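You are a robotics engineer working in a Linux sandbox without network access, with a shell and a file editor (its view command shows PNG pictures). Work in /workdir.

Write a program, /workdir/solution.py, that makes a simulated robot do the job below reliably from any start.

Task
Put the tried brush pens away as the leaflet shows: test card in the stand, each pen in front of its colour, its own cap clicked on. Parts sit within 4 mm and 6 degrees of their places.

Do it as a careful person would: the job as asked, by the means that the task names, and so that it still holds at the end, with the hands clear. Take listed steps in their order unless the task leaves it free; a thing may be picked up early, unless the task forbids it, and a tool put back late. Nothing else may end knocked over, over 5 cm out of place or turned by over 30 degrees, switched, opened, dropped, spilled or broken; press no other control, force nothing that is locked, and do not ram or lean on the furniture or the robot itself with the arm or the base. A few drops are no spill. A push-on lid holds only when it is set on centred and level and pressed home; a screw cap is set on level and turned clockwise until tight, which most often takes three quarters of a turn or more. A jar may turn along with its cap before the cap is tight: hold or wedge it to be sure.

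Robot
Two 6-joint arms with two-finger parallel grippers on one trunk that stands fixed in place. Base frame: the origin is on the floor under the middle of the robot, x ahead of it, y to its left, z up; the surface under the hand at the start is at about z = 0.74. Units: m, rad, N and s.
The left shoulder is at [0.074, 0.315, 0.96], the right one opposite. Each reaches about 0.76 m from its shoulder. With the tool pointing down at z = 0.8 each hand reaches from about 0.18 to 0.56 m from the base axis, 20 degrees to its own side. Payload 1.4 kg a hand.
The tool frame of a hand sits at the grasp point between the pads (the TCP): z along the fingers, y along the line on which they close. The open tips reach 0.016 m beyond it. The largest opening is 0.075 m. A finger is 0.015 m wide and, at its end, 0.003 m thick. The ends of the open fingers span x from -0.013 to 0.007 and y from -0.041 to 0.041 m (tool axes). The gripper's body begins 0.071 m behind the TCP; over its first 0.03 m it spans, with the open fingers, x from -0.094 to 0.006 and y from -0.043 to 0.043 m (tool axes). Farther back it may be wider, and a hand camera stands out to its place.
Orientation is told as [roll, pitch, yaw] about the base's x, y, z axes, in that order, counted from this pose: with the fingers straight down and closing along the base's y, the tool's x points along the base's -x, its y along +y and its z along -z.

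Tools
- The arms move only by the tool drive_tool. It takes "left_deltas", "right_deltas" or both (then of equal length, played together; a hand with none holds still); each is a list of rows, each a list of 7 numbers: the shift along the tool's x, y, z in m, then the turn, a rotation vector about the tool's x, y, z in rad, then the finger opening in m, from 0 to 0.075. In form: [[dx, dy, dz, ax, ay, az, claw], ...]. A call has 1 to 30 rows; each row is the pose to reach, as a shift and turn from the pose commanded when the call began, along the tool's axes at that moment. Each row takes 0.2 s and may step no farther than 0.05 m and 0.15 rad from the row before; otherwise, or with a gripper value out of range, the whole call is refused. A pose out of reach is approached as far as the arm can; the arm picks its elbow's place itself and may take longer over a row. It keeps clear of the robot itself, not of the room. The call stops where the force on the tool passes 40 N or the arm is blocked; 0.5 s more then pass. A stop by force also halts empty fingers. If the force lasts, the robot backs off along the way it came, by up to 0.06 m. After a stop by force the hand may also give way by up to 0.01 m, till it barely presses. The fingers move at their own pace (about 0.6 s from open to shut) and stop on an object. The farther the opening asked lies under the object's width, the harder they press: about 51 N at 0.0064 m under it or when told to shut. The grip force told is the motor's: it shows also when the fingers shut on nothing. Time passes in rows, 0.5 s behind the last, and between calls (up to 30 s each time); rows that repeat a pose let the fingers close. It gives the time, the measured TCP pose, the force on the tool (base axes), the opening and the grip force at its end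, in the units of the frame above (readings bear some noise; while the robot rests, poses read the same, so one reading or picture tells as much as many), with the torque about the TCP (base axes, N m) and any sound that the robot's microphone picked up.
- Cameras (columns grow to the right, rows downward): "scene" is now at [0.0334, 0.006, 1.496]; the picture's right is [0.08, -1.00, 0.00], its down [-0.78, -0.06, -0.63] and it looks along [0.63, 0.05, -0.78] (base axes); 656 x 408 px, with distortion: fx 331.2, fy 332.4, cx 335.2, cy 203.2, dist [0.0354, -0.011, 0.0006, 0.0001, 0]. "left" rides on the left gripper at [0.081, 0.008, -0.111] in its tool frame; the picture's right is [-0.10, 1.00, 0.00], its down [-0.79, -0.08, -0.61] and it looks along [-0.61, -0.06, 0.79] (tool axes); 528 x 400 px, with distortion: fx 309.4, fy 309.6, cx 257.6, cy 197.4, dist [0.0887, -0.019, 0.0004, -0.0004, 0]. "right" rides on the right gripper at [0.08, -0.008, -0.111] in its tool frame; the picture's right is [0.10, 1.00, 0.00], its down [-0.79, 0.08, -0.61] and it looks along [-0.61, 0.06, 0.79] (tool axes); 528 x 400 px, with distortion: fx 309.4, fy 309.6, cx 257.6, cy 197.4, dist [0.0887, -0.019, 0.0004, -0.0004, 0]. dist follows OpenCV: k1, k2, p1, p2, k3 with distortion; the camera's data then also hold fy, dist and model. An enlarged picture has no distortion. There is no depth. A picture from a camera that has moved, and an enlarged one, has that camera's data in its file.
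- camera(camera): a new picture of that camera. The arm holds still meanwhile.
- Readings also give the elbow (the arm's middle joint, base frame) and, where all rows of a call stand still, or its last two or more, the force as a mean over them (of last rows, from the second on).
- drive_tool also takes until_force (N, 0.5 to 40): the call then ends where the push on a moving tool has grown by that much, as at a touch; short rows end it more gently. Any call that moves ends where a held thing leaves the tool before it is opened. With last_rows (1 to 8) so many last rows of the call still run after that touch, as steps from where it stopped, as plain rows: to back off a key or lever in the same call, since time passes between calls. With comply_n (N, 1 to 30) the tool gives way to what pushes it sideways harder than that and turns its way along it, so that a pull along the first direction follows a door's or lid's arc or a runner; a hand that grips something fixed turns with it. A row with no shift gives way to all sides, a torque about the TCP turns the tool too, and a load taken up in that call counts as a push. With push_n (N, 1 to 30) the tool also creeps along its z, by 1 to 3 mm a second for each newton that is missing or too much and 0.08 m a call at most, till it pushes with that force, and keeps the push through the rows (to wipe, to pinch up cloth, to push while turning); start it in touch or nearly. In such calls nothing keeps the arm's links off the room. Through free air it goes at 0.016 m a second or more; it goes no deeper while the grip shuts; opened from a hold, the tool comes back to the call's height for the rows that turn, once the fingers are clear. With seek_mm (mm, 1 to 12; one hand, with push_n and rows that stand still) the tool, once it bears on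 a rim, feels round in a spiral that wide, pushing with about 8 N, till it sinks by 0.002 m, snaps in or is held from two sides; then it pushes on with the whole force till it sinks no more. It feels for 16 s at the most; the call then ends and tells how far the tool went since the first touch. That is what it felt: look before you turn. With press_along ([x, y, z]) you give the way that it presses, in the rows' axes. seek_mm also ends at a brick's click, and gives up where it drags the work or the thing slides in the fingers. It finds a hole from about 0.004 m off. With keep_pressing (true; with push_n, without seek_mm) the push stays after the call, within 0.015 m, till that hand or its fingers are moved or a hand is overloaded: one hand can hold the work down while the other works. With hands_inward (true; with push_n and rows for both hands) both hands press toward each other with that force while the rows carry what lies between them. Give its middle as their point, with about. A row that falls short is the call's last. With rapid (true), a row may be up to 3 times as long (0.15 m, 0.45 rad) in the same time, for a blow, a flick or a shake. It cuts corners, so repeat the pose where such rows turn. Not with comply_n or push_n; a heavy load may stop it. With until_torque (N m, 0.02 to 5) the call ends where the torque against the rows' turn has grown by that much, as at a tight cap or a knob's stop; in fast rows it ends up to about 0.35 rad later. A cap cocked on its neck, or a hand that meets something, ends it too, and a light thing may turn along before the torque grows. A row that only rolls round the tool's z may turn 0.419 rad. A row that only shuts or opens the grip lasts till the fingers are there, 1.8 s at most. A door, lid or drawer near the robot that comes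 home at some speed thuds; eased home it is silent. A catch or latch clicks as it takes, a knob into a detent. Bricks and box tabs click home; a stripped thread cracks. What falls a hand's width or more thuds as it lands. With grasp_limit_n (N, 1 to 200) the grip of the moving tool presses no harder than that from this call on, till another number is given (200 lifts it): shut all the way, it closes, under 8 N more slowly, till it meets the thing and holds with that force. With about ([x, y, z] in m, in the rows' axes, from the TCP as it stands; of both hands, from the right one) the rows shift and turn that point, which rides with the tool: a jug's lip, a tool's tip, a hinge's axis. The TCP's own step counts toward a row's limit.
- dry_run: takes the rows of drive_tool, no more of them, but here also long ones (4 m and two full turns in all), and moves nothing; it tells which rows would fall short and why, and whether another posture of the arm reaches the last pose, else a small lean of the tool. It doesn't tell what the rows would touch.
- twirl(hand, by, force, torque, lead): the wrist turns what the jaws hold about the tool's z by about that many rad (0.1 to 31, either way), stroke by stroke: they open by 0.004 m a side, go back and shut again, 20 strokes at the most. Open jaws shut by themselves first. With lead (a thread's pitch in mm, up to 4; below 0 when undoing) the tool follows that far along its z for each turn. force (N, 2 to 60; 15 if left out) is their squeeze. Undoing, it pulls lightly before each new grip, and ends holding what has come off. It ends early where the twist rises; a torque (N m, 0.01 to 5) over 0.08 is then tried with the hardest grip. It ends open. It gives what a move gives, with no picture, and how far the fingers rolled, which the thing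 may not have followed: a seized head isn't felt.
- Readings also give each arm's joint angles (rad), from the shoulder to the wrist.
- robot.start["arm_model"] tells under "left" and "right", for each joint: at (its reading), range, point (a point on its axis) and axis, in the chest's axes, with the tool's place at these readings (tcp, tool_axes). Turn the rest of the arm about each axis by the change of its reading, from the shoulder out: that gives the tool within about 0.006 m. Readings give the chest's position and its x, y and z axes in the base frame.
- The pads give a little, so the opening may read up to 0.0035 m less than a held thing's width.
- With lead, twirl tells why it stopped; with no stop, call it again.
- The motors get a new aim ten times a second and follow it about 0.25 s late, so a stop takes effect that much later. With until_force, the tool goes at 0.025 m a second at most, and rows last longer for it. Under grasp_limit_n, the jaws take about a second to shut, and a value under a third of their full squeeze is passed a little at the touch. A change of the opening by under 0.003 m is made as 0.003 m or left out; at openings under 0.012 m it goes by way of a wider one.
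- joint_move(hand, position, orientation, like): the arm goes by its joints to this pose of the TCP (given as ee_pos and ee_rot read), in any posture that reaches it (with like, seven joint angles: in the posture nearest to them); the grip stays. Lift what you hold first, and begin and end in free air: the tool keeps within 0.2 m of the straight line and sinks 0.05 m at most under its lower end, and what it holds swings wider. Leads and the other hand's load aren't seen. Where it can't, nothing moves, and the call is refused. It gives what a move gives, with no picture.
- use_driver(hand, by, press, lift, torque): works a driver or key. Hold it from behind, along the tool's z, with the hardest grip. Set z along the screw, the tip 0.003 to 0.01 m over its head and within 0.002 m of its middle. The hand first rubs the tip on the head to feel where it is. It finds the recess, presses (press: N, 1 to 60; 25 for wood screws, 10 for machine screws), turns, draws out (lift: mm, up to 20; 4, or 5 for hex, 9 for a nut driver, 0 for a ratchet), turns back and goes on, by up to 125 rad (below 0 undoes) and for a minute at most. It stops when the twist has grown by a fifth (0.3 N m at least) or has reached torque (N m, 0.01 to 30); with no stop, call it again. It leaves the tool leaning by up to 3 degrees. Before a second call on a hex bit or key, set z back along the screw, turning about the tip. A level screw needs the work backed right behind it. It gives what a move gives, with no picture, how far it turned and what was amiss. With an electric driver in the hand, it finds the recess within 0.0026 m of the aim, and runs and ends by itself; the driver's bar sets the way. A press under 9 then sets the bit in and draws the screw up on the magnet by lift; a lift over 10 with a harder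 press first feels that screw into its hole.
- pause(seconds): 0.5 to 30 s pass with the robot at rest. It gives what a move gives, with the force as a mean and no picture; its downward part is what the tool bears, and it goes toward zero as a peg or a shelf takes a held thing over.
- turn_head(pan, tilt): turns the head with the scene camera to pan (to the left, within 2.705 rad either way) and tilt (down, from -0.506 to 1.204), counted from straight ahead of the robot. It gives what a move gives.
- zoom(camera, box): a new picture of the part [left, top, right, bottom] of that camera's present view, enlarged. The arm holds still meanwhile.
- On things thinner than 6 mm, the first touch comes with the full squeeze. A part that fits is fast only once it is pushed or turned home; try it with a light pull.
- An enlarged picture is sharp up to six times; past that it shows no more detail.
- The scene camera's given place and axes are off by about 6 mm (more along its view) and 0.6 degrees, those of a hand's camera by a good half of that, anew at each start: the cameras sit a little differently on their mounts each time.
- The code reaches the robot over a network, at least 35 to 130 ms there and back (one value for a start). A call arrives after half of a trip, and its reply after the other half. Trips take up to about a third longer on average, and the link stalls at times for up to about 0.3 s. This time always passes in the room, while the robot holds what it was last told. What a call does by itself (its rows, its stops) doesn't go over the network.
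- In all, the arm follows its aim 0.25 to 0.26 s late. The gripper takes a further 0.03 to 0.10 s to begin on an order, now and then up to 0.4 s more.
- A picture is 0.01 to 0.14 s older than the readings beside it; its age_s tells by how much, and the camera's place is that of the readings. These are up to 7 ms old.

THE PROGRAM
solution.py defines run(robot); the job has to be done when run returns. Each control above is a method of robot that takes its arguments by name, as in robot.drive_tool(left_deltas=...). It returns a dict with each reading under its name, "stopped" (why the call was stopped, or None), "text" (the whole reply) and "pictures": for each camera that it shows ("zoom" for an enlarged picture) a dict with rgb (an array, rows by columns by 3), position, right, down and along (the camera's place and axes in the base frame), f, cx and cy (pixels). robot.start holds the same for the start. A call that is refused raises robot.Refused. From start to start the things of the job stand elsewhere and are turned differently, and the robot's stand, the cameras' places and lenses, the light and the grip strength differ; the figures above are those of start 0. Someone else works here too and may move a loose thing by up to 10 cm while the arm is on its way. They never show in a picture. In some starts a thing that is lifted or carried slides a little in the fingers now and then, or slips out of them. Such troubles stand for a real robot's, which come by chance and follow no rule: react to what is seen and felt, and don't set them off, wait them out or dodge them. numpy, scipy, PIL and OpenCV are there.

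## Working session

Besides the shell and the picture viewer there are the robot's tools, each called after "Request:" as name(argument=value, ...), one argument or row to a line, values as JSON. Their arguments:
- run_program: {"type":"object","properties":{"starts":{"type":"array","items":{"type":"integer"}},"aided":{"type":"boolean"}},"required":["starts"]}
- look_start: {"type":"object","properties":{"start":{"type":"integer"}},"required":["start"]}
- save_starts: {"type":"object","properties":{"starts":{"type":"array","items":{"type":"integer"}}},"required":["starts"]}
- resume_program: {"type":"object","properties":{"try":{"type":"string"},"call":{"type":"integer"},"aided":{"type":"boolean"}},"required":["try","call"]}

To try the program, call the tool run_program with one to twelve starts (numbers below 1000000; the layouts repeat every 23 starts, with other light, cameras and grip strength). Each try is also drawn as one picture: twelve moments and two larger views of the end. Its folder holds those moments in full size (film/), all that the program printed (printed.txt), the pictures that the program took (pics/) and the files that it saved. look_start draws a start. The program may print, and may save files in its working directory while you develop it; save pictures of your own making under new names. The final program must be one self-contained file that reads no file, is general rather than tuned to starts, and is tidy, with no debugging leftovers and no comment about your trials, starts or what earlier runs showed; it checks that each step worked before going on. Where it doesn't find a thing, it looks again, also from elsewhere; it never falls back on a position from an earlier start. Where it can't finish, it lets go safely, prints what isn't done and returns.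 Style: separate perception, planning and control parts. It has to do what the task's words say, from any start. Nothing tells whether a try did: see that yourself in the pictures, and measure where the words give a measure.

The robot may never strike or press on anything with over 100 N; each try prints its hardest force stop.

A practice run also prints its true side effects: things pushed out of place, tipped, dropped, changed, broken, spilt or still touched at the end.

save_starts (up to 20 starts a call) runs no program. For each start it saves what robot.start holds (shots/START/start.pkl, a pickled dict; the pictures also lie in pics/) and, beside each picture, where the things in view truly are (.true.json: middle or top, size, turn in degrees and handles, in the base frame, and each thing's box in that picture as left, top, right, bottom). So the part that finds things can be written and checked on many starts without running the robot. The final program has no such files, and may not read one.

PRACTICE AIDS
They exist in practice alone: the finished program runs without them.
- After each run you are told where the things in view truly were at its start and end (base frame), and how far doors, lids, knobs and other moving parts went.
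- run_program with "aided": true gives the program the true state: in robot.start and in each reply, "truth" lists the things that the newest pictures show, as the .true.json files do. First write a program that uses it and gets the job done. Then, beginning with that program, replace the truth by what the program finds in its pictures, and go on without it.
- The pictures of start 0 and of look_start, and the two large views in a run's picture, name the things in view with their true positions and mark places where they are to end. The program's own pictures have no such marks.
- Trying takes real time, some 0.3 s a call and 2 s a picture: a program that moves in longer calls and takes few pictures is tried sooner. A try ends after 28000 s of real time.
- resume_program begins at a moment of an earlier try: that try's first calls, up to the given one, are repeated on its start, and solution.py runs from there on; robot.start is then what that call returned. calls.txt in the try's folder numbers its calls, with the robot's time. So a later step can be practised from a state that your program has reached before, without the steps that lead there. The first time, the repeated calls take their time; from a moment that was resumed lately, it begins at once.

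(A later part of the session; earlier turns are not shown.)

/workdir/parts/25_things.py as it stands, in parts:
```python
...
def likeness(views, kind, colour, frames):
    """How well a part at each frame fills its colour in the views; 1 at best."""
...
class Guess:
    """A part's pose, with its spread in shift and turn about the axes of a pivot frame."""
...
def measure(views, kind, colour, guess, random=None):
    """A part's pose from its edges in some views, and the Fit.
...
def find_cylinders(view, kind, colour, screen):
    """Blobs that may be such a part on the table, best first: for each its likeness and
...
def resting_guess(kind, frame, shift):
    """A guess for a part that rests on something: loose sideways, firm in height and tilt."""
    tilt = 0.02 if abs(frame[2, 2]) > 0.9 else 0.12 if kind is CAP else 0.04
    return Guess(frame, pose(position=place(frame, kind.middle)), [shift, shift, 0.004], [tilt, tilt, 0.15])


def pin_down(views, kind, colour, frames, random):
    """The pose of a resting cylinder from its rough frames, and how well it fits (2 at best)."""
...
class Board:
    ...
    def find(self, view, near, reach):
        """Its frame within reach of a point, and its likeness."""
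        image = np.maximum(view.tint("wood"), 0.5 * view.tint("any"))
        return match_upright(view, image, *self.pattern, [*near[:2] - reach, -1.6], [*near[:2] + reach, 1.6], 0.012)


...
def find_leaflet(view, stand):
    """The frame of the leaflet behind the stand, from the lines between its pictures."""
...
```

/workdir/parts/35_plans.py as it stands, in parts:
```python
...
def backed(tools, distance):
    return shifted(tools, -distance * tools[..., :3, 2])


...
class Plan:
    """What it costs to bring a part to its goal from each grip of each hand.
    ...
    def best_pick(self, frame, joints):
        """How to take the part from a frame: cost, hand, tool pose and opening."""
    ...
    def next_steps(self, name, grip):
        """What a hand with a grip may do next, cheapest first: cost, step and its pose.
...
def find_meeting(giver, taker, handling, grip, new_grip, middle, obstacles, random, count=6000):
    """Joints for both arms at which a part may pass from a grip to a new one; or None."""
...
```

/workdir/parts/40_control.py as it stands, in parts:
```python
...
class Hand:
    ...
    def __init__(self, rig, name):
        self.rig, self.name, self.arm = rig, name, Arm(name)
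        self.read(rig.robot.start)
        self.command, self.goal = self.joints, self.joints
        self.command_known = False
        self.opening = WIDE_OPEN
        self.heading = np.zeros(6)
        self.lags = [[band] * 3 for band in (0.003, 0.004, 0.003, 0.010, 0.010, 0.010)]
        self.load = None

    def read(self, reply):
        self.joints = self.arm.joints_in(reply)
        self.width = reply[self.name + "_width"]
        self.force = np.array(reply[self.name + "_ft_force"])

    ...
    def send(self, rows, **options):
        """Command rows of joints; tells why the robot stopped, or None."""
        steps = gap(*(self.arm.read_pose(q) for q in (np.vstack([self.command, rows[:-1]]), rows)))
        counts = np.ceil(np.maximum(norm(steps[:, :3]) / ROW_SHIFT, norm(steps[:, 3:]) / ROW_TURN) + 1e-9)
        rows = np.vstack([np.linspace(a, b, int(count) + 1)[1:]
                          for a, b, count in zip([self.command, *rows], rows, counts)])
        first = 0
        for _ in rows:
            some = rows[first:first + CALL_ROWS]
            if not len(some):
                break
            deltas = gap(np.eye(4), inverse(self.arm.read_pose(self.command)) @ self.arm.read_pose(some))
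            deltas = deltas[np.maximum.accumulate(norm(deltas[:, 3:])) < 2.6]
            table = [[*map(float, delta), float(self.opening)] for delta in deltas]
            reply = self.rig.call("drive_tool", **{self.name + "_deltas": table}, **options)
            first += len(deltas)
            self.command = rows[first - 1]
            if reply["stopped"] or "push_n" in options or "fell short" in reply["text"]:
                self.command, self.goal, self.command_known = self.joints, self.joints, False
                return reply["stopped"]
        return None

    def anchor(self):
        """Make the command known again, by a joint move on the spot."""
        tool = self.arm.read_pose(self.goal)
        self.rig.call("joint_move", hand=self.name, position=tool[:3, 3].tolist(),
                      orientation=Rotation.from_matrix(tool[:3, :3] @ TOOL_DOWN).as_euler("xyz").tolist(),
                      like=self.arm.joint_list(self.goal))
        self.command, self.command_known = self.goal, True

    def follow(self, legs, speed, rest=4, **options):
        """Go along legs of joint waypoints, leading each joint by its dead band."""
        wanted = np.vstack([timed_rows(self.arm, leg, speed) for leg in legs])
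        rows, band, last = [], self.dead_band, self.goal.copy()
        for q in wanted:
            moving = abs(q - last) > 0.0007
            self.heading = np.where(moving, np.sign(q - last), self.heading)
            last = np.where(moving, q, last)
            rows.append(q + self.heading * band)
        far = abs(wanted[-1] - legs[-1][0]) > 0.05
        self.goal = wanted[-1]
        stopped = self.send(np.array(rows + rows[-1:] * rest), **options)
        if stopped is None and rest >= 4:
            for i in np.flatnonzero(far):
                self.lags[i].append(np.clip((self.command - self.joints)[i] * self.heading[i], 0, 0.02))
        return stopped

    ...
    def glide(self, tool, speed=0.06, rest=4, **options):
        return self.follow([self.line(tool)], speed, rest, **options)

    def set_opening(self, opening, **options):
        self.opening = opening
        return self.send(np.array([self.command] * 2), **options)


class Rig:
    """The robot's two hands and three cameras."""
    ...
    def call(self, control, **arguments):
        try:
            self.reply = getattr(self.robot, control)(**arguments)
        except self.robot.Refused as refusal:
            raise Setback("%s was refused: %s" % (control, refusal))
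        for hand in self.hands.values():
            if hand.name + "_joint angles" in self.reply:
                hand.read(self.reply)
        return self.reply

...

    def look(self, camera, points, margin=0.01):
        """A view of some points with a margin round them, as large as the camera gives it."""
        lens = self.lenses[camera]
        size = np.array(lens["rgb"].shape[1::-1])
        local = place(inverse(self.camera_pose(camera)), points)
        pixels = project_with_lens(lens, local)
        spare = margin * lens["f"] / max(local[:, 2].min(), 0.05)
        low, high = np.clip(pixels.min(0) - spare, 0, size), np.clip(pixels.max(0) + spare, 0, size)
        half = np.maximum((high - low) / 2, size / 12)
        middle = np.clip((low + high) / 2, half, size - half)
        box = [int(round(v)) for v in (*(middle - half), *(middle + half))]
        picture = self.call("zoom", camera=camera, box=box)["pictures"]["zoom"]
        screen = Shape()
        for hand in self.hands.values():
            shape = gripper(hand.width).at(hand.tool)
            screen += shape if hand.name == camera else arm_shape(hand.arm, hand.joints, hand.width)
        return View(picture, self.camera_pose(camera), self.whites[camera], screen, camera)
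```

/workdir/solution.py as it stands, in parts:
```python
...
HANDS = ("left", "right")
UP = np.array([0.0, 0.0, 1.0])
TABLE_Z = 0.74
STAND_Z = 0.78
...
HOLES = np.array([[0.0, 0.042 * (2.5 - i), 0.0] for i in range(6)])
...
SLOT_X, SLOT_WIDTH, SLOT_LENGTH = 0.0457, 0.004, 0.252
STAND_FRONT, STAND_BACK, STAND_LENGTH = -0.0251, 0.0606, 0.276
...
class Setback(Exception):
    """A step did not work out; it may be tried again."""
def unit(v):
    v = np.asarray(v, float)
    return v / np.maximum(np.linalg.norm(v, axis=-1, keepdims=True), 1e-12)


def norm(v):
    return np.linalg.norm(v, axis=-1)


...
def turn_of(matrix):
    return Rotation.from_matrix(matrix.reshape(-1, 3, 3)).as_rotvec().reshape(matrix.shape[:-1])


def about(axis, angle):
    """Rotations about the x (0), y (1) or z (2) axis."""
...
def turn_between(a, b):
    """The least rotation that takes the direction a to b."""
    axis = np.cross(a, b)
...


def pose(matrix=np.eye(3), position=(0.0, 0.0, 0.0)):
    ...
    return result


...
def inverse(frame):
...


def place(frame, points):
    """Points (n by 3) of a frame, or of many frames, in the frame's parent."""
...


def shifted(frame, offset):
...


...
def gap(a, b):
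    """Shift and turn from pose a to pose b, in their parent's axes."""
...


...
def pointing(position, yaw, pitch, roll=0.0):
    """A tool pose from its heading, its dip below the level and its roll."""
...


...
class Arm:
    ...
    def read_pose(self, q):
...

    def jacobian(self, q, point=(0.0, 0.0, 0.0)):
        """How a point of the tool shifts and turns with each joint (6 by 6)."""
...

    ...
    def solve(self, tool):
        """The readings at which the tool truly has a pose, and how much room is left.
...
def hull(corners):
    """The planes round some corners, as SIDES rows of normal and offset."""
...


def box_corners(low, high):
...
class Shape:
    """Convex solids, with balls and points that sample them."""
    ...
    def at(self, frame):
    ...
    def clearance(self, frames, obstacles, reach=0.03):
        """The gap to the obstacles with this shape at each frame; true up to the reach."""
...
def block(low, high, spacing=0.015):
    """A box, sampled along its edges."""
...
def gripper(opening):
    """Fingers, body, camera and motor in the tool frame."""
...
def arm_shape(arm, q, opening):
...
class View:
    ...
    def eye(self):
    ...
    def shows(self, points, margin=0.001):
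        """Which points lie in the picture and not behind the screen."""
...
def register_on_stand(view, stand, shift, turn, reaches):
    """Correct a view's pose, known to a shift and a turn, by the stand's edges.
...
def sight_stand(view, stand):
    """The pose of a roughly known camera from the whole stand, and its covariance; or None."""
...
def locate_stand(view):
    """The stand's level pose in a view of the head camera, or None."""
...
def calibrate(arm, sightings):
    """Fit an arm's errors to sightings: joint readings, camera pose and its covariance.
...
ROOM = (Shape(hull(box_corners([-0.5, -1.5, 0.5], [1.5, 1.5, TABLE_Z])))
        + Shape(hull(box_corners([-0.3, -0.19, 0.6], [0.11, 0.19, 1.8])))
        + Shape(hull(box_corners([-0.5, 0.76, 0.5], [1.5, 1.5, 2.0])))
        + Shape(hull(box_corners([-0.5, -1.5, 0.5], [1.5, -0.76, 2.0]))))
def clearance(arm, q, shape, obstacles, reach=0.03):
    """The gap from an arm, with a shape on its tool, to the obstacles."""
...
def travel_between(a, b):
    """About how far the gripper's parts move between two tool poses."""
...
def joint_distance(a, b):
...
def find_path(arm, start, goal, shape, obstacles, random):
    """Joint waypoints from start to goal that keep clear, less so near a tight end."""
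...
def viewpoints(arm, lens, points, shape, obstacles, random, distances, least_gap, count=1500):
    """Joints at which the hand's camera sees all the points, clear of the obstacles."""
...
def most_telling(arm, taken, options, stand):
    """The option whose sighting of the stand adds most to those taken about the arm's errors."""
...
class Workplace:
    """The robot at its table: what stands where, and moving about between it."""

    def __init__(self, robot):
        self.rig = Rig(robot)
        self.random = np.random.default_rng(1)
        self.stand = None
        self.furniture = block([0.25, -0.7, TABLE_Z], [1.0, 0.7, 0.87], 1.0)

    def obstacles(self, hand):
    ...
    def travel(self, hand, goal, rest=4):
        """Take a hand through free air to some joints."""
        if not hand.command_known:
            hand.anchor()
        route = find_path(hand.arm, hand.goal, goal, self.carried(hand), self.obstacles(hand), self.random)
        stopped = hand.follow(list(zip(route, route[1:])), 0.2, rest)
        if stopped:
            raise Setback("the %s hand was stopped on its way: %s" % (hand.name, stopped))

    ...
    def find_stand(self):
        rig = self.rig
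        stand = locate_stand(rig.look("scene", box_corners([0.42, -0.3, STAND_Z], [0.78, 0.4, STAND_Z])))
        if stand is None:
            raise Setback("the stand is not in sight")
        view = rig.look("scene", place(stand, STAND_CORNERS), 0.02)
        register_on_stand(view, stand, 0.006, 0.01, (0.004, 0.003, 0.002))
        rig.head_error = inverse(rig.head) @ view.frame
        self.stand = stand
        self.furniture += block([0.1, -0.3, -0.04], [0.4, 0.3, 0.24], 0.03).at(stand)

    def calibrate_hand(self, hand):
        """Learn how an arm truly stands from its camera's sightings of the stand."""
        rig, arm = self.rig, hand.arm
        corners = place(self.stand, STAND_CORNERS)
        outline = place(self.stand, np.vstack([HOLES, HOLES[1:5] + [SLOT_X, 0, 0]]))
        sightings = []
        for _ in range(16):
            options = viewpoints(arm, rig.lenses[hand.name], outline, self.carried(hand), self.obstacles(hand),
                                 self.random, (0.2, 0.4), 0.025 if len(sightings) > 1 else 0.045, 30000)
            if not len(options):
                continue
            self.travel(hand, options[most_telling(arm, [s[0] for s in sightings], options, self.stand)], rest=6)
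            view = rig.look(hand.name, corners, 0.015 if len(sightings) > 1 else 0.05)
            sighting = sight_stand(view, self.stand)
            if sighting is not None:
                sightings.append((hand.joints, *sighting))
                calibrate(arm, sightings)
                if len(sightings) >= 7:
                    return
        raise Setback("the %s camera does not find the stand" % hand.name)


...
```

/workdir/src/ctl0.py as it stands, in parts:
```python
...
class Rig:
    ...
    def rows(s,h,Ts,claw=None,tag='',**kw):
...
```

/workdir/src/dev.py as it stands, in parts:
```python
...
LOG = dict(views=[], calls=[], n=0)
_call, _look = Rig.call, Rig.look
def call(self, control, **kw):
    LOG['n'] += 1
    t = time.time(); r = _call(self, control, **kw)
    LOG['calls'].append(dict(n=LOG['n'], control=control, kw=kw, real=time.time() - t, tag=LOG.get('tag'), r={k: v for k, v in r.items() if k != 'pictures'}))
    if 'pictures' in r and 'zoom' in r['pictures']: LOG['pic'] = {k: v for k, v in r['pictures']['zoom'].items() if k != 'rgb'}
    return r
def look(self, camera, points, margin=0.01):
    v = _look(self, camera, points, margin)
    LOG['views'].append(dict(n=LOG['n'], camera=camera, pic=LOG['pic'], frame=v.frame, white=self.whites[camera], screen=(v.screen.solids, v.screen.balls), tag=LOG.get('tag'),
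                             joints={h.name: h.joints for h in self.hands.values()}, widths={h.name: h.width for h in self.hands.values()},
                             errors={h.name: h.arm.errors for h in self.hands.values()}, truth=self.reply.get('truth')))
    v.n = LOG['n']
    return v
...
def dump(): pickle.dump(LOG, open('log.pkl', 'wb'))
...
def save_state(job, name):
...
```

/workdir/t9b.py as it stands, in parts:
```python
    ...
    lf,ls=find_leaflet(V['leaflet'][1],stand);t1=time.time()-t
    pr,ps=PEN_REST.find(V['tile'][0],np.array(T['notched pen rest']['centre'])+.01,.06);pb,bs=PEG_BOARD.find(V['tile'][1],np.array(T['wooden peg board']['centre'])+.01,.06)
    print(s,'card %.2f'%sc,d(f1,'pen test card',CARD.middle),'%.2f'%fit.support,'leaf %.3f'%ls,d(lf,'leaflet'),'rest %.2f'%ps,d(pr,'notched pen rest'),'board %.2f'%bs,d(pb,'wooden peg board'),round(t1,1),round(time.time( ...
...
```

```bash
cd /workdir && python3 - <<'E'
s=open('parts/40_control.py').read()
s=s.replace("        self.load = None\n","        self.bias = np.zeros(6)\n        self.load, self.grip = None, None\n")
s=s.replace("        self.command, self.command_known = self.goal, True\n","        self.command, self.command_known, self.bias = self.goal, True, np.zeros(6)\n")
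s=s.replace("            rows.append(q + self.heading * band)\n        far = abs(wanted[-1] - legs[-1][0]) > 0.05\n","            rows.append(q + self.heading * band + self.bias)\n")
s=s.replace("        rows, band, last = [], self.dead_band, self.goal.copy()\n","        rows, band, last = [], self.dead_band, self.goal.copy()\n        far = abs(wanted[-1] - legs[-1][0]) > 0.05\n        self.bias = np.where(far, 0.0, self.bias)\n")
s=s.replace("                self.command, self.goal, self.command_known = self.joints, self.joints, False\n","                self.command, self.goal, self.command_known = self.joints, self.joints, False\n                self.heading, self.bias = np.zeros(6), np.zeros(6)\n")
s=s.replace('''    def set_opening(self, opening, **options):
        self.opening = opening
        return self.send(np.array([self.command] * 2), **options)
''','''    def miss(self, point=(0.0, 0.0, 0.0)):
        """The shift of a point of the tool, and the turn, that are left to the goal."""
        return self.arm.jacobian(self.joints, point) @ (self.goal - self.joints)

    def home_in(self, point=(0.0, 0.0, 0.0), tolerance=0.001, tries=3):
        """Urge the joints that stuck short of the goal, until a point of the tool is there."""
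        for _ in range(tries):
            miss, left = self.miss(point), self.goal - self.joints
            if norm(miss[:3]) < tolerance and norm(miss[3:]) < 12 * tolerance:
                return
            urged = abs(left) * [0.5, 0.5, 0.4, 0.25, 0.17, 0.08] > 0.4 * tolerance
            onward = urged & (np.sign(left) == self.heading)
            self.bias = np.clip(self.bias + np.where(onward, left, 0.5 * left * urged), -0.03, 0.03)
            self.heading = np.where(urged, np.sign(left), self.heading)
            self.send(np.array([self.goal + self.heading * self.dead_band + self.bias] * 3))

    def press(self, direction, force, rows=2, **options):
        """Push along a direction of the world; tells why the robot stopped, or None."""
        ahead = self.arm.solve(shifted(self.tool, 0.005 * direction))[0]
        way = self.arm.read_pose(ahead)[:3, 3] - self.arm.read_pose(self.arm.solve(self.tool)[0])[:3, 3]
        along = unit(way @ self.arm.read_pose(self.command)[:3, :3])
        return self.send(np.array([self.command] * rows), push_n=force, press_along=along.tolist(), **options)

    def set_opening(self, opening, **options):
        self.opening = opening
        return self.send(np.array([self.command] * 2), **options)

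    def holds(self, kind):
        return self.opening == 0 and max(kind.width - 0.005, 0.0008) < self.width < kind.width + 0.003
''')
s=s.replace('''    def look(self, camera, points, margin=0.01):''','''    def look(self, camera, points, margin=0.01, screen=Shape()):''')
s=s.replace("        screen = Shape()\n        for hand in self.hands.values():","        for hand in self.hands.values():")
open('parts/40_control.py','w').write(s)
s=open('src/dev.py').read()
s=s.replace("def look(self, camera, points, margin=0.01):\n    v = _look(self, camera, points, margin)","def look(self, camera, points, margin=0.01, screen=Shape()):\n    v = _look(self, camera, points, margin, screen)")
s=s.replace("truth=self.reply.get('truth')))","truth=self.reply.get('truth'), loads={h.name: (h.load.name, h.grip) for h in self.hands.values() if h.load}))")
s=s.replace("    if 'pictures' in r and 'zoom'","    for x in r.get('truth') or []: LOG.setdefault('truth', {})[x['name']] = x\n    if 'pictures' in r and 'zoom'")
s+='''
def true_of(part): return LOG.get('truth', {}).get({'pen': '%s brush pen', 'cap': '%s pen cap', 'card': 'pen test card%.0s'}[part.kind.name] % part.colour)
def off(job, part, frame):
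    x = true_of(part); st = LOG.get('truth', {}).get('pink pen stand')
    if not x or not st: return ''
    W = pose(np.eye(3), np.array(st['centre']) + [-0.0178, 0, 0.02]) @ inverse(job.stand)
    mid = CARD.middle if part.kind is CARD else np.array([0, 0, part.kind.length / 2])
    return 'err%s tilt %.1f/%s' % (((place(W @ frame, mid) - x['centre']) * 1e3).round().astype(int), np.degrees(np.arccos(min(1, (W @ frame)[2, 2]))), x['tilt'])
def desc(H): return 'phi%.0f s%.0f' % (np.degrees(np.arctan2(H[0, 2], H[2, 2])), place(inverse(H), PAD)[2] * 1e3)
NOTES = open('notes.txt', 'w')
def note(*a):
    t = [c['r']['time'] for c in LOG['calls'][-5:] if 'time' in c['r']]
    print('#%d %.0fs' % (LOG['n'], t[-1] if t else 0), *a, file=NOTES, flush=True)
def mm(v): return (np.asarray(v) * 1e3).round(1)
'''
open('src/dev.py','w').write(s)
E
cat > parts/50_setup.py <<'E'


# =============================================================================
# The job
# =============================================================================

STAND_CORNERS = box_corners([STAND_FRONT, -STAND_LENGTH / 2, 0], [STAND_BACK, STAND_LENGTH / 2, 0])[::2]
STAND = block([STAND_FRONT, -STAND_LENGTH / 2, TABLE_Z - STAND_Z], [STAND_BACK, STAND_LENGTH / 2, 0], 0.01)
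TILES = [box_corners([x - 0.19, y - 0.26, TABLE_Z], [x + 0.19, y + 0.26, 0.8])
         for x, y in ((0.52, 0.38), (0.44, -0.17), (0.72, -0.3), (0.38, 0.15), (0.45, -0.48), (0.75, 0.45))]


class Part:
    """A pen, a cap or the card: where it rests (None if held or lost) and where it belongs."""

    def __init__(self, kind, colour):
        self.kind, self.colour = kind, colour
        self.name = "card" if kind is CARD else "%s %s" % (colour, kind.name)
        self.frame, self.goal = None, None
        self.placed = False

    @property
    def corners(self):
        return place(self.frame, self.kind.corners)


class Workplace:
    """The robot at its table: what stands where, and moving about between it."""

    def __init__(self, robot):
        self.rig = Rig(robot)
        self.random = np.random.default_rng(1)
        self.stand = None
        self.card = Part(CARD, "any")
        self.pens, self.caps = ([Part(kind, colour) for colour in COLOURS] for kind in (PEN, CAP))
        self.parts = [self.card, *self.pens, *self.caps]
        self.furniture = {"unknown": Shape(hull(box_corners([0.25, -0.7, TABLE_Z], [1.0, 0.7, 0.87])))}
        self.boards = {}

    def things(self, without=None):
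        """The shape of all that is on the table."""
        resting = [part.kind.shape.at(part.frame) for part in self.parts
                   if part.frame is not None and part is not without]
        return sum([*self.furniture.values(), *resting], Shape())

    def obstacles(self, hand):
        other = self.rig.other(hand)
        shape = ROOM + self.things() + arm_shape(other.arm, other.joints, other.width)
        return shape + other.load.kind.shape.at(other.tool @ other.grip) if other.load else shape

    def carried(self, hand):
        shape = gripper(max(hand.width, hand.opening))
        return shape + hand.load.kind.shape.at(hand.grip) if hand.load else shape

    # ---- moving about

    def travel(self, hand, goal, rest=4, opening=None):
        """Take a hand through free air to some joints; an empty other hand makes way."""
        other = self.rig.other(hand)
        if not hand.command_known:
            hand.anchor()
        if not other.load and clearance(hand.arm, goal, self.carried(hand),
                                        arm_shape(other.arm, other.joints, other.width)) < 0.025:
            self.park(other)
        if opening is not None:
            hand.opening = opening
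        route = find_path(hand.arm, hand.goal, goal, self.carried(hand), self.obstacles(hand), self.random)
        stopped = hand.follow(list(zip(route, route[1:])), 0.2, rest)
        if stopped:
            raise Setback("the %s hand was stopped on its way: %s" % (hand.name, stopped))

    def park(self, hand):
        side = hand.arm.side
        goal = hand.arm.solve(pointing([0.2, 0.52 * side, 1.0], 0.9 * side, math.pi / 2))[0]
        if joint_distance(goal, hand.goal) > 0.02:
            self.travel(hand, goal, rest=0)

    def park_hands(self):
        for hand in self.rig.hands.values():
            self.park(hand)

    # ---- getting to know the place

    def find_stand(self):
        rig = self.rig
        stand = locate_stand(rig.look("scene", box_corners([0.42, -0.3, STAND_Z], [0.78, 0.4, STAND_Z])))
        if stand is None:
            raise Setback("the stand is not in sight")
        view = rig.look("scene", place(stand, STAND_CORNERS), 0.02)
        register_on_stand(view, stand, 0.006, 0.01, (0.004, 0.003, 0.002))
        rig.head_error = inverse(rig.head) @ view.frame
        self.stand = stand
        view = rig.look("scene", place(stand, box_corners([0.08, -0.26, -0.04], [0.3, 0.4, 0.16])), 0.0)
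        self.furniture.update(stand=STAND.at(stand), leaflet=LEAFLET.at(find_leaflet(view, stand)[0]))

    def calibrate_hand(self, hand):
        """Learn how an arm truly stands from its camera's sightings of the stand."""
        rig, arm = self.rig, hand.arm
        corners = place(self.stand, STAND_CORNERS)
        outline = place(self.stand, np.vstack([HOLES, HOLES[1:5] + [SLOT_X, 0, 0]]))
        sightings = []
        for _ in range(16):
            options = viewpoints(arm, rig.lenses[hand.name], outline, self.carried(hand), self.obstacles(hand),
                                 self.random, (0.2, 0.4), 0.025 if len(sightings) > 1 else 0.045, 30000)
            if not len(options):
                continue
            self.travel(hand, options[most_telling(arm, [s[0] for s in sightings], options, self.stand)], rest=6)
            view = rig.look(hand.name, corners, 0.015 if len(sightings) > 1 else 0.05)
            sighting = sight_stand(view, self.stand)
            if sighting is not None:
                sightings.append((hand.joints, *sighting))
                calibrate(arm, sightings)
                if len(sightings) >= 7:
                    return
        raise Setback("the %s camera does not find the stand" % hand.name)

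    def find_card(self):
        """Find the card in its rest, and from its colours where each part belongs."""
        for tile in TILES[2], TILES[1], TILES[4], TILES[5], TILES[0]:
            view = self.rig.look("scene", tile, 0.08)
            frame, score = find_card(view, tile.min(0)[:2], tile.max(0)[:2])
            if score < 0.7:
                continue
            view = self.rig.look("scene", place(frame, CARD.corners), 0.05)
            frame, score = find_card(view, frame[:2, 3] - 0.05, frame[:2, 3] + 0.05)
            frame, fit = measure([view], CARD, "any", resting_guess(CARD, frame, 0.004))
            colours = CARD.colours(frame, view)
            if colours and fit.support > 0.6:
                self.card.frame = frame
                self.furniture["card rest"] = CARD_REST.at(frame)
                for pen, cap in zip(self.pens, self.caps):
                    pen.goal = shifted(self.stand, self.stand[:3, :3] @ HOLES[colours.index(pen.colour)]
                                       - HOLE_DEPTH * UP)
                    cap.goal = shifted(pen.goal, PEN.body * UP)
                return
        raise Setback("the card is not in sight")

    def decoys(self, part):
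        """The shape of what else shows a part's colour."""
        others = [other.kind.shape.at(other.frame) for other in self.parts if other is not part
                  and other.frame is not None and other.colour in (part.colour, "any")]
        return sum(others, self.furniture["leaflet"])

    def spot(self, parts):
        """Rough frames for lost pens and caps, from the head camera; those found only."""
        found = {}
        for tile in TILES:
            wanted = [part for part in parts if found.get(part, (0.0,))[0] < 0.65]
            if not wanted:
                break
            view = self.rig.look("scene", tile, 0.03)
            for part in wanted:
                for score, frames in find_cylinders(view, part.kind, part.colour, self.decoys(part))[:1]:
                    whole = view.shows(place(frames[0], 1.1 * part.kind.corners)).all()
                    if score * (1.0 if whole else 0.7) > found.get(part, (0.3,))[0]:
                        found[part] = (score * (1.0 if whole else 0.7), frames)
        return {part: frames for part, (_, frames) in found.items()}

    def second_view(self, points, margin):
        """A view of some points from a hand that looks across the head's line of sight; or None."""
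        middle, options = points.mean(0), []
        for hand in self.rig.hands.values():
            if hand.load is None:
                q = viewpoints(hand.arm, self.rig.lenses[hand.name], points, self.carried(hand),
                               self.obstacles(hand), self.random, (0.17, 0.4), 0.03, 6000)
                sights = hand.arm.camera(q)[:, :3, 3] - middle
                apart = norm(np.cross(unit(sights), unit(self.rig.head[:3, 3] - middle)))
                merit = np.minimum(apart, 0.65) - norm(sights) + 0.5 * unit(sights)[:, 2]
                options += zip(merit - 0.2 * joint_distance(q, hand.joints), [hand] * len(q), q)
        if not options:
            return None
        _, hand, q = max(options, key=lambda option: option[0])
        self.travel(hand, q)
        return self.rig.look(hand.name, points, margin)

    def seek(self, parts):
        """Find lost pens and caps, each from the head and from a hand."""
        self.park_hands()
        rough = self.spot(parts)
        groups = []
        for part, frames in rough.items():
            part.frame = frames[0]
            group = next((group for group in groups
                          if norm(group[0].corners.mean(0) - part.corners.mean(0)) < 0.14), None)
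            groups.append([part]) if group is None else group.append(part)
        clouds = [np.vstack([part.corners for part in group]) for group in groups]
        overviews = [self.rig.look("scene", points, 0.03) for points in clouds]
        self.find_boards()
        for group, points, overview in zip(groups, clouds, overviews):
            views = [view for view in (overview, self.second_view(points, 0.02)) if view]
            for part in group:
                frame, quality = pin_down(views, part.kind, part.colour, rough[part], self.random)
                part.frame = frame if quality > 0.9 else None
                note('seek', part.name, '%.2f' % quality, off(self, part, frame) if frame is not None else '')  #D

    def find_boards(self):
        """Find the pen rest and the peg board, at first under their parts."""
        for name, board, parts in (("pen rest", PEN_REST, self.pens), ("peg board", PEG_BOARD, self.caps)):
            middles = [part.corners.mean(0) for part in parts if part.frame is not None and not part.placed]
            near = self.boards.get(name, np.median(middles, axis=0) if middles else None)
            if near is not None:
                view = self.rig.look("scene", box_corners(near - [0.12, 0.2, 0], near + [0.12, 0.2, 0]), 0.02)
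                frame, score = board.find(view, near, 0.12)
                if score > 0.4:
                    self.boards[name], self.furniture[name] = frame[:3, 3] + TABLE_Z * UP, board.shape.at(frame)

    def survey(self):
        """See from the head that the loose parts still are where they were; seek the others."""
        held = [hand.load for hand in self.rig.hands.values()]
        for parts in self.pens, self.caps:
            resting = [part for part in parts if part.frame is not None and not part.placed]
            if resting:
                view = self.rig.look("scene", np.vstack([part.corners for part in resting]), 0.02)
                for part in resting:
                    if (view.shows(part.corners).all()
                            and likeness([view], part.kind, part.colour, part.frame[None])[0] < 0.3):
                        part.frame = None
        lost = [part for part in self.pens + self.caps if part.frame is None and part not in held]
        if lost:
            self.seek(lost)

    def get_to_know(self):
        self.park_hands()
        self.find_stand()
        self.find_card()
        for hand in self.rig.hands.values():
            self.calibrate_hand(hand)
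            self.park(hand)
        self.seek(self.pens + self.caps)
        del self.furniture["unknown"]
E
cat > parts/60_job.py <<'E'


class Job(Workplace):
    """Taking, passing on and mounting the parts."""

    def plan_for(self, part):
        arms = {name: hand.arm for name, hand in self.rig.hands.items()}
        return Plan(arms, part.kind, part.goal, ROOM + self.things(without=part))

    def holder(self, part):
        return next((hand for hand in self.rig.hands.values() if hand.load is part), None)

    def check_hold(self, hand):
        if not hand.holds(hand.load.kind):
            raise Setback("the %s is not in the %s hand" % (hand.load.name, hand.name))

    def move(self, hand, tool, speed=0.05, rest=4):
        """Take a hand straight to a pose."""
        stopped = hand.glide(tool, speed, rest)
        if stopped:
            raise Setback("the %s hand was stopped: %s" % (hand.name, stopped))

    def close_in(self, hand, tool):
        """Bring open fingers to a pose, along their length, and shut them."""
        self.move(hand, backed(tool, 0.028))
        hand.home_in()
        self.move(hand, tool, 0.04)
        hand.home_in(tries=2)
        note('close_in', hand.name, 'miss', mm(hand.miss()))  #D
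        hand.set_opening(0.0)

    def let_go(self, hand, opening):
        """Open the fingers and draw them back."""
        part, hand.load = hand.load, None
        hand.set_opening(opening)
        start = hand.tool
        ways = [backed(start, share * STANDOFF) for share in (1.0, 0.8, 0.6)]
        self.move(hand, next((way for way in ways if hand.arm.solve(way)[1] > 0), ways[-1]), rest=0)
        return part

    def pick(self, part, plan):
        hands, views = self.rig.hands, []
        if any(not hand.load and self.hides(hand, part.corners) for hand in hands.values()):
            self.park_hands()
        overview = self.rig.look("scene", part.corners, 0.02)
        for _ in range(4):
            cost, name, tool, opening = plan.best_pick(part.frame, {name: hands[name].joints for name in HANDS})
            if not np.isfinite(cost):
                raise Setback("no way to take the %s" % part.name)
            hand = hands[name]
            note('pick', part.name, name, '%.2f' % cost, desc(inverse(tool) @ part.frame), opening, 'dip %.0f' % np.degrees(np.arcsin(-tool[2, 2])))  #D
            if views and views[0].camera == name and travel_between(hand.tool, backed(tool, STANDOFF)) < 0.03:
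                break
            self.travel(hand, hand.arm.solve(backed(tool, STANDOFF))[0], opening=opening)
            views = [self.rig.look(name, part.corners, 0.02), overview]
            views[0].slack, overview.slack = 0.0003, 0.003
            frame, quality = pin_down(views, part.kind, part.colour, [part.frame], self.random)
            note('  seen', '%.2f' % quality, mm(frame[:3, 3] - part.frame[:3, 3]), off(self, part, frame))  #D
            if quality < 1.0 or likeness(views[:1], part.kind, part.colour, frame[None])[0] < 0.4:
                part.frame = None
                raise Setback("the %s is not where it was" % part.name)
            part.frame = frame
        else:
            raise Setback("no steady view of the %s" % part.name)
        hand.opening = opening
        self.close_in(hand, tool)
        hand.load, hand.grip, part.frame = part, inverse(hand.tool) @ part.frame, None
        note('  shut', hand.width)  #D
        self.check_hold(hand)
        self.move(hand, shifted(hand.tool, LIFT * UP))
        self.check_hold(hand)

    def hides(self, hand, points):
        return arm_shape(hand.arm, hand.joints, hand.width).hides(self.rig.head[:3, 3], points, 0.01).any()

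    def held_guess(self, hand, sideways=0.0005):
        """A guess for a held part, which may have slid between the pads."""
        grip = hand.grip
        if hand.load.kind is not CARD:
            flat = unit(grip[:3, 2] * [1, 0, 1])
            grip = pose(turn_between(grip[:3, 2], flat) @ grip[:3, :3], place(grip, place(inverse(grip), PAD) * UP) * [1, 0, 1]) @ pose(
                position=-place(inverse(grip), PAD) * UP)
        return Guess(hand.tool @ grip, hand.tool, [0.004, sideways, 0.004], [0.012, 0.06, 0.012])

    def measure_grip(self, hand, views=()):
        """Measure how a part lies in the hand, with the hand's camera and some other views."""
        part = hand.load
        own = self.rig.look(hand.name, place(hand.tool @ hand.grip, part.kind.corners), 0.012)
        own.slack = 0.0003
        frame, fit = measure([own, *views], part.kind, part.colour, self.held_guess(hand))
        note('  grip', desc(hand.grip), '->', desc(inverse(hand.tool) @ frame), [(int(a.sum()), int(s.sum())) for a, s in zip(fit.agree, fit.sought)], mm(fit.x[:6]), off(self, part, frame))  #D
        hand.grip = inverse(hand.tool) @ frame

    def hand_over(self, giver, new_grip):
        part, taker = giver.load, self.rig.other(giver)
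        handling = HANDLINGS[part.kind]
        middle = np.array([self.stand[0, 3] - 0.2, 0.0, 0.97])
        joints = find_meeting(giver.arm, taker.arm, handling, giver.grip, new_grip, middle, ROOM + self.things(),
                              self.random)
        if joints is None:
            return False
        self.travel(giver, joints[0])
        self.check_hold(giver)
        tool = taker.arm.tool(joints[1])
        overview = self.rig.look("scene", place(giver.tool @ giver.grip, part.kind.corners), 0.015)
        self.travel(taker, taker.arm.solve(backed(tool, STANDOFF))[0], opening=handling.wide)
        view = self.rig.look(taker.name, place(giver.tool @ giver.grip, part.kind.corners), 0.015)
        view.slack, overview.slack = 0.002, 0.003
        self.measure_grip(giver, [view, overview])
        view.slack = 0.0003
        frame = giver.tool @ giver.grip
        frame, fit = measure([view], part.kind, part.colour, Guess(frame, tool, 0.0025, 0.006))
        note('  taker sees', mm(fit.x[:6]), fit.count, '%.2f' % fit.support)  #D
        tools = handling.tools(frame, new_grip)[0]
        spin = turn_of((inverse(tools) @ tool)[:3, :3]) @ new_grip[:3, 2] if part.kind is not CARD else 0.0
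        tool = frame @ pose(about(2, spin)) @ inverse(frame) @ tools
        options = frame @ pose(about(2, np.linspace(-math.pi, math.pi, 360))) @ inverse(new_grip)
        tool = options[np.argmin(travel_between(options, taker.arm.tool(joints[1])))]
        self.close_in(taker, tool)
        note('  shut', taker.width, giver.width, self.rig.reply['text'][:200] if self.rig.reply['stopped'] else '')  #D
        if not taker.holds(part.kind):
            self.let_go(taker, handling.wide)
            raise Setback("the %s hand missed the %s" % (taker.name, part.name))
        taker.load, taker.grip = part, inverse(taker.tool) @ frame
        self.let_go(giver, handling.wide)
        self.check_hold(taker)
        views = [self.rig.look(camera, place(taker.tool @ taker.grip, part.kind.corners), 0.015)
                 for camera in (giver.name, "scene")]
        views[0].slack, views[1].slack = 0.002, 0.003
        self.measure_grip(taker, views)
        self.park(giver)
        return True
E
cat > e6.py <<'E'
def mount(self, hand, tool):
    part, rig = hand.load, self.rig; handling = HANDLINGS[part.kind]
    def aim(height):
        options = shifted(part.goal, (handling.entry + height) * UP) @ pose(about(2, np.linspace(-math.pi, math.pi, 720))) @ inverse(hand.grip)
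        return options[np.argmin(norm(gap(options, tool)[:, 3:]))]
    self.travel(hand, hand.arm.solve(aim(0.012))[0])
    for k in range(2):
        hand.home_in(hand.grip[:3, 3], 0.0007)
        pts = np.vstack([place(hand.tool @ hand.grip, part.kind.corners), part.goal[:3, 3] + handling.entry * UP])
        others = sum([p.kind.shape.at(p.frame) for p in self.parts if p.frame is not None], Shape())
        own = rig.look(hand.name, pts, 0.035, others); ov = rig.look('scene', pts, 0.01, others)
        before = own.frame; sc = own.screen; own.screen = sc + part.kind.shape.at(hand.tool @ hand.grip)
        fit = register_on_stand(own, self.stand, 0.0015, 0.004, (0.003, 0.002, 0.0015)); own.screen = sc
        own.slack, ov.slack = 0.0002, 0.0005
        g = self.held_guess(hand); g = Guess(own.frame @ inverse(before) @ g.frame, hand.tool, [0.003, 0.001, 0.003], [0.015, 0.04, 0.015])
        frame, f2 = measure([own, ov], part.kind, part.colour, g)
        note('  hover', 'miss', mm(hand.miss(hand.grip[:3, 3])), 'reg', fit.count, mm(fit.x), [(int(a.sum()), int(s.sum())) for a, s in zip(f2.agree, f2.sought)], mm(f2.x[:6]), 'butt', mm(frame[:3, 3] - part.goal[:3, 3] - handling.entry * UP), 'lean', mm(frame[:2, 2]), off(self, part, frame))
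        hand.grip = inverse(hand.tool) @ frame
        self.move(hand, aim(0.012 if k == 0 else 0.002), 0.03)
    hand.home_in(hand.grip[:3, 3], 0.0007)
    def where(): f = hand.tool @ hand.grip; return 'butt', mm(f[:3, 3] - part.goal[:3, 3] - handling.entry * UP), 'lean', mm(f[:2, 2]), 'F', hand.force, true_of(part) and (true_of(part)['centre'], true_of(part)['tilt'])
    note('  before', *where())
    hand.press(-UP, 8, seek_mm=4)
    note('  seek', *where(), rig.reply['text'].split('time:')[0][:400])
    part.frame, part.placed = part.goal, True
    self.let_go(hand, handling.loose)
    rig.look('scene', pts, 0.03); note('  left', true_of(part))
def run(robot):
    job = Job(robot); rig = job.rig
    try:
        job.get_to_know(); LOG['stand'] = job.stand; save_state(job, 'known')
        for part in job.pens[0], job.pens[5], job.pens[2]:
            plan = job.plan_for(part); job.pick(part, plan)
            for _ in range(4):
                hand = job.holder(part)
                if hand is None: break
                for cost, step, target in plan.next_steps(hand.name, hand.grip)[:5]:
                    note(step, hand.name, '%.2f' % cost, desc(target) if step == 'hand over' else '')
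                    if step == 'mount': mount(job, hand, target); break
                    if job.hand_over(hand, target): break
            job.park_hands()
    except Exception: print(traceback.format_exc()[-500:]); note(traceback.format_exc()[-700:])
    finally: dump()
E
cat > build.sh <<'E'
#!/bin/bash
# build.sh [experiment.py] [watchdog seconds]: dev build; build.sh final: the plain program (lines ending in #D dropped)
cd /workdir
if [ "$1" = final ]; then cat parts/*.py | grep -v '#D$' > solution.py; else
{ cat parts/*.py; sed "s/WATCH/${2:-1500}/" src/dev.py; [ -n "$1" ] && cat $1; } > solution.py; fi
python3 -m py_compile solution.py
E
./build.sh e6.py 1200; python3 -m pyflakes solution.py 2>&1 | head
```

```text
python3.13: No module named pyflakes
```

Request:
run_program(
  starts=[0,5],
  aided=true,
)

```text
start 0: the program ran to its end; ended at 449 s after 204 calls; force stops 0; side effects: none; picture: runs/010_start0/film.png
truly, at the start (base frame, m): pen test card middle [0.577, -0.154, 0.808], turned -85.0 degrees; red brush pen middle [0.553, 0.522, 0.76], turned -92.0 degrees; orange brush pen middle [0.547, 0.363, 0.76], turned -92.0 degrees; yellow brush pen middle [0.55, 0.443, 0.76], turned -92.0 degrees; green brush pen middle [0.554, 0.562, 0.76], turned -92.0 degrees; blue brush pen middle [0.548, 0.403, 0.76], turned -92.0 degrees; purple brush pen middle [0.551, 0.482, 0.76], turned -92.0 degrees; red pen cap middle [0.358, -0.084, 0.77], turned -128.0 degrees; orange pen cap middle [0.424, -0.062, 0.755], turned 123.0 degrees; yellow pen cap middle [0.389, -0.045, 0.77], turned -128.0 degrees; green pen cap middle [0.398, -0.115, 0.77], turned -128.0 degrees; blue pen cap middle [0.42, -0.005, 0.77], turned -128.0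 degrees; purple pen cap middle [0.459, -0.036, 0.77], turned -128.0 degrees; notched pen rest middle [0.533, 0.463, 0.749], turned -92.0 degrees; wooden peg board middle [0.409, -0.06, 0.75], turned -128.0 degrees
truly, at the end (base frame, m): pen test card middle [0.577, -0.154, 0.808], turned -85.0 degrees; red brush pen middle [0.529, 0.234, 0.817], turned -145.0 degrees; orange brush pen middle [0.55, 0.363, 0.76], turned -92.0 degrees; yellow brush pen middle [0.53, 0.151, 0.817], turned -122.0 degrees; green brush pen middle [0.557, 0.563, 0.76], turned -92.0 degrees; blue brush pen middle [0.551, 0.403, 0.76], turned -92.0 degrees; purple brush pen middle [0.595, 0.026, 0.786], turned -88.0 degrees; red pen cap middle [0.358, -0.084, 0.77], turned -128.0 degrees; orange pen cap middle [0.424, -0.062, 0.755], turned 123.0 degrees; yellow pen cap middle [0.389, -0.045, 0.77], turned -128.0 degrees; green pen cap middle [0.398, -0.115, 0.77], turned -128.0 degrees; blue pen cap middle [0.42, -0.005, 0.77], turned -128.0 degrees; purple pen cap middle [0.459, -0.036, 0.77], turned -128.0 degrees; notched pen rest middle [0.536, 0.463, 0.749], turned -92.0 degrees
state known at call 61

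start 5: the program ran to its end; ended at 452 s after 217 calls; force stops 0; side effects: none; picture: runs/010_start5/film.png
truly, at the start (base frame, m): pen test card middle [0.74, -0.35, 0.808], turned -85.0 degrees; red brush pen middle [0.578, 0.38, 0.76], turned -79.0 degrees; orange brush pen middle [0.61, 0.223, 0.76], turned -79.0 degrees; yellow brush pen middle [0.594, 0.302, 0.76], turned -79.0 degrees; green brush pen middle [0.57, 0.42, 0.76], turned -79.0 degrees; blue brush pen middle [0.602, 0.263, 0.76], turned -79.0 degrees; purple brush pen middle [0.586, 0.341, 0.76], turned -79.0 degrees; red pen cap middle [0.492, -0.204, 0.756], turned -55.0 degrees; orange pen cap middle [0.531, -0.161, 0.77], turned -90.0 degrees; yellow pen cap middle [0.481, -0.161, 0.77], turned -90.0 degrees; green pen cap middle [0.531, -0.211, 0.77], turned -90.0 degrees; blue pen cap middle [0.475, -0.095, 0.756], turned -91.0 degrees; purple pen cap middle [0.521, -0.097, 0.756], turned -22.0 degrees; notched pen rest middle [0.572, 0.318, 0.749], turned -79.0 degrees
truly, at the end (base frame, m): pen test card middle [0.74, -0.35, 0.808], turned -85.0 degrees; red brush pen middle [0.632, 0.085, 0.817], turned -160.0 degrees; orange brush pen middle [0.611, 0.221, 0.76], turned -79.0 degrees; yellow brush pen middle [0.632, 0.001, 0.817], turned 115.0 degrees; green brush pen middle [0.572, 0.417, 0.76], turned -79.0 degrees; blue brush pen middle [0.603, 0.26, 0.76], turned -79.0 degrees; purple brush pen middle [0.632, -0.124, 0.817], turned 72.0 degrees; red pen cap middle [0.492, -0.204, 0.756], turned -55.0 degrees; orange pen cap middle [0.531, -0.161, 0.77], turned -90.0 degrees; yellow pen cap middle [0.481, -0.161, 0.77], turned -90.0 degrees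; green pen cap middle [0.531, -0.211, 0.77], turned -90.0 degrees; blue pen cap middle [0.475, -0.095, 0.756], turned -91.0 degrees; purple pen cap middle [0.521, -0.097, 0.756], turned -22.0 degrees
state known at call 66
```

```bash
cd /workdir && grep -v seek\ [roygbp] runs/010_start0/notes.txt | cut -c1-420
```

```text
#64 153s pick red pen left 1.41 phi-45 s45 0.032 dip 45
#66 158s   seen 1.54 [ 0.8 -1.5  0.8] err[ 1 -1 -1] tilt 91.1/90
#66 158s pick red pen left 1.21 phi-45 s45 0.032 dip 46
#69 164s close_in left miss [ 0.1 -0.3 -0.8 -3.1  2.4  0.7]
#70 166s   shut 0.0129
#71 169s hand over left 1.00 phi-120 s82
#76 180s   grip phi-45 s46 -> phi-45 s44 [(37, 66), (59, 72), (67, 79)] [ -1.1   0.2   1.3  -6.3 -12.9  -6. ] err[ 1 -2  2] tilt 102.5/102
#76 180s   taker sees [-0.1 -0.4  3.   1.3 -0.5 -2.3] 59 0.80
#78 186s close_in right miss [ 0.3  0.1 -0.2 -2.5  0.4  0.6]
#79 187s   shut 0.0129 0.0129 
#84 191s   grip phi-120 s81 -> phi-120 s80 [(59, 76), (65, 92), (63, 77)] [-0.9  0.1 -0.2 -0.9 -8.1  1.2] err[1 1 0] tilt 102.0/102
#85 195s mount right 0.00 
#91 205s   hover miss [ 1.4 -3.3 -2.3 -9.4 -1.2 -6.3] reg 6 [ 0.  -0.2 -0.1  0.2  0.1 -0.1] [(58, 73), (0, 0)] [-0.8  0.   1.1 -2.   1.3  3.4] butt [-0.6  4.2 14. ] lean [ 4.  -9.7] err[3 2 1] tilt 0.6/1
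#97 211s   hover miss [ 1.2  3.6  2.9  6.3 -6.5  1.7] reg 18 [ 1.9 -1.6 -0.7  2.4  2.1  1.9] [(65, 89), (0, 0)] [-0.8  0.3  0.6 -0.6  5.4  0.6] butt [-2.8 -2.4  7.4] lean [11.3 13.2] err[3 2 1] tilt 1.0/1
#101 217s   before butt [-0.1 -1.5  0.7] lean [1.7 5. ] F [-3.7 -4.1 -0.4] ([0.529, 0.231, 0.847], 0)
#105 241s   left {'name': 'red brush pen', 'centre': [0.529, 0.233, 0.817], 'size': [0.014, 0.014, 0.132], 'yaw': -145.0, 'tilt': 0, 'foot_top_z': [0.751, 0.883]}
#109 249s pick purple pen left 1.34 phi-60 s45 0.032 dip 60
#111 254s   seen 1.69 [ 2.8 -0.8 -1. ] err[ 1 -3 -1] tilt 90.3/90
#111 254s pick purple pen left 1.24 phi-60 s45 0.032 dip 60
#117 264s close_in left miss [-0.3 -0.6 -1.  -2.4  2.1  1. ]
#118 265s   shut 0.0129
#119 269s hand over left 1.03 phi-150 s82
#124 280s   grip phi-60 s47 -> phi-59 s46 [(52, 58), (52, 74), (49, 58)] [-0.7 -0.1  0.5 -1.8  6.4 -3.3] err[-2 -3  3] tilt 79.9/80
#124 280s   taker sees [-0.3 -1.3  1.1  0.4  0.4 -0.2] 51 0.69
#128 289s close_in right miss [ 1.1 -0.5 -0.4  1.2  1.9 -1.1]
#129 290s   shut 0.0129 0.0129 
#134 294s   grip phi-150 s81 -> phi-150 s82 [(63, 82), (61, 87), (74, 92)] [ 0.4  0.2  0.8 -0.2 -1.7 -0.3] err[-2 -2  1] tilt 79.6/80
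#135 299s mount right 0.00 
#139 306s   hover miss [-0.2  0.4 -0.3  4.8 -2.4 -1.4] reg 153 [ 0.4  0.3  0.4 -1.6 -7.9 10.9] [(71, 87), (0, 0)] [  2.1   0.1   5.1  -3.8 -46.1   2.1] butt [ 5.5 -0.4  7.5] lean [-45.1  -6.3] err[ 0 -1 -3] tilt 2.6/0
#145 313s   hover miss [ 0.3 -0.8 -0.4  2.9 -0.7  0.5] reg 156 [ 0.7 -0.1 -0.7 -1.  -5.8  8.8] [(75, 89), (0, 0)] [ 1.1  0.1  1.6 -4.1 -8.7  2. ] butt [-0.2  1.2 10.9] lean [-8.9  4.8] err[ 0 -1 -4] tilt 0.6/3
#149 319s   before butt [-2.  -1.2 -0.1] lean [4.9 5.8] F [-0.4  0.5 -1.3] ([0.527, 0.024, 0.848], 4)
#153 340s   left {'name': 'purple brush pen', 'centre': [0.595, 0.026, 0.786], 'size': [0.014, 0.014, 0.132], 'yaw': -88.0, 'tilt': 90, 'foot_top_z': [0.777, 0.796]}
#156 347s pick yellow pen left 1.36 phi-60 s45 0.032 dip 60
#158 351s   seen 1.66 [ 3.5 -0.8 -0.1] err[-1 -2 -1] tilt 90.7/90
#158 351s pick yellow pen left 1.19 phi-60 s45 0.032 dip 61
#164 362s close_in left miss [-0.2 -0.2 -0.6 -2.  -1.2 -3.8]
#165 363s   shut 0.0129
#166 366s hand over left 1.12 phi-135 s82
#171 378s   grip phi-59 s48 -> phi-60 s47 [(51, 58), (45, 64), (67, 76)] [-0.7 -0.   0.4 -1.3 -3.6 -2.3] err[-1 -3  3] tilt 80.1/80
#171 378s   taker sees [ 2.1 -0.3  4.7 -0.5 -0.1  0.5] 50 0.78
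#177 389s close_in right miss [ 0.1 -0.2 -0.2  0.2 -1.   1.3]
#178 390s   shut 0.0129 0.0129 
#183 394s   grip phi-135 s81 -> phi-135 s79 [(73, 82), (66, 86), (66, 77)] [-2.4  0.2 -1.5 -0.8 -0.8  0.3] err[-1  0  0] tilt 80.2/80
#184 399s mount right 0.00 
#190 408s   hover miss [ 0.5 -2.2 -0.7 -6.3 -0.7 -6.9] reg 96 [-1.2 -1.4  1.4 -1.2 -7.   2.8] [(78, 97), (35, 35)] [-0.5  0.1  0.2 -0.2 20.4 -0. ] butt [ 0.9  0.4 11.3] lean [18.1  2.2] err[2 1 1] tilt 1.0/0
#194 412s   hover miss [-0.3 -0.  -0.2  0.8  1.1  0.1] reg 93 [-0.5 -1.7  1.4 -1.2 -7.   5.1] [(65, 83), (24, 29)] [-0.7  0.2 -1.1  0.1 13.3 -0.5] butt [-0.2  0.6 11.8] lean [10.3  5.5] err[3 1 1] tilt 0.7/1
#197 417s   before butt [0.1 0.1 1.4] lean [-1.6  2.1] F [ 0.8  1.  -0.7] ([0.528, 0.149, 0.847], 2)
#201 440s   left {'name': 'yellow brush pen', 'centre': [0.53, 0.151, 0.817], 'size': [0.014, 0.014, 0.132], 'yaw': -122.0, 'tilt': 0, 'foot_top_z': [0.751, 0.883]}
```

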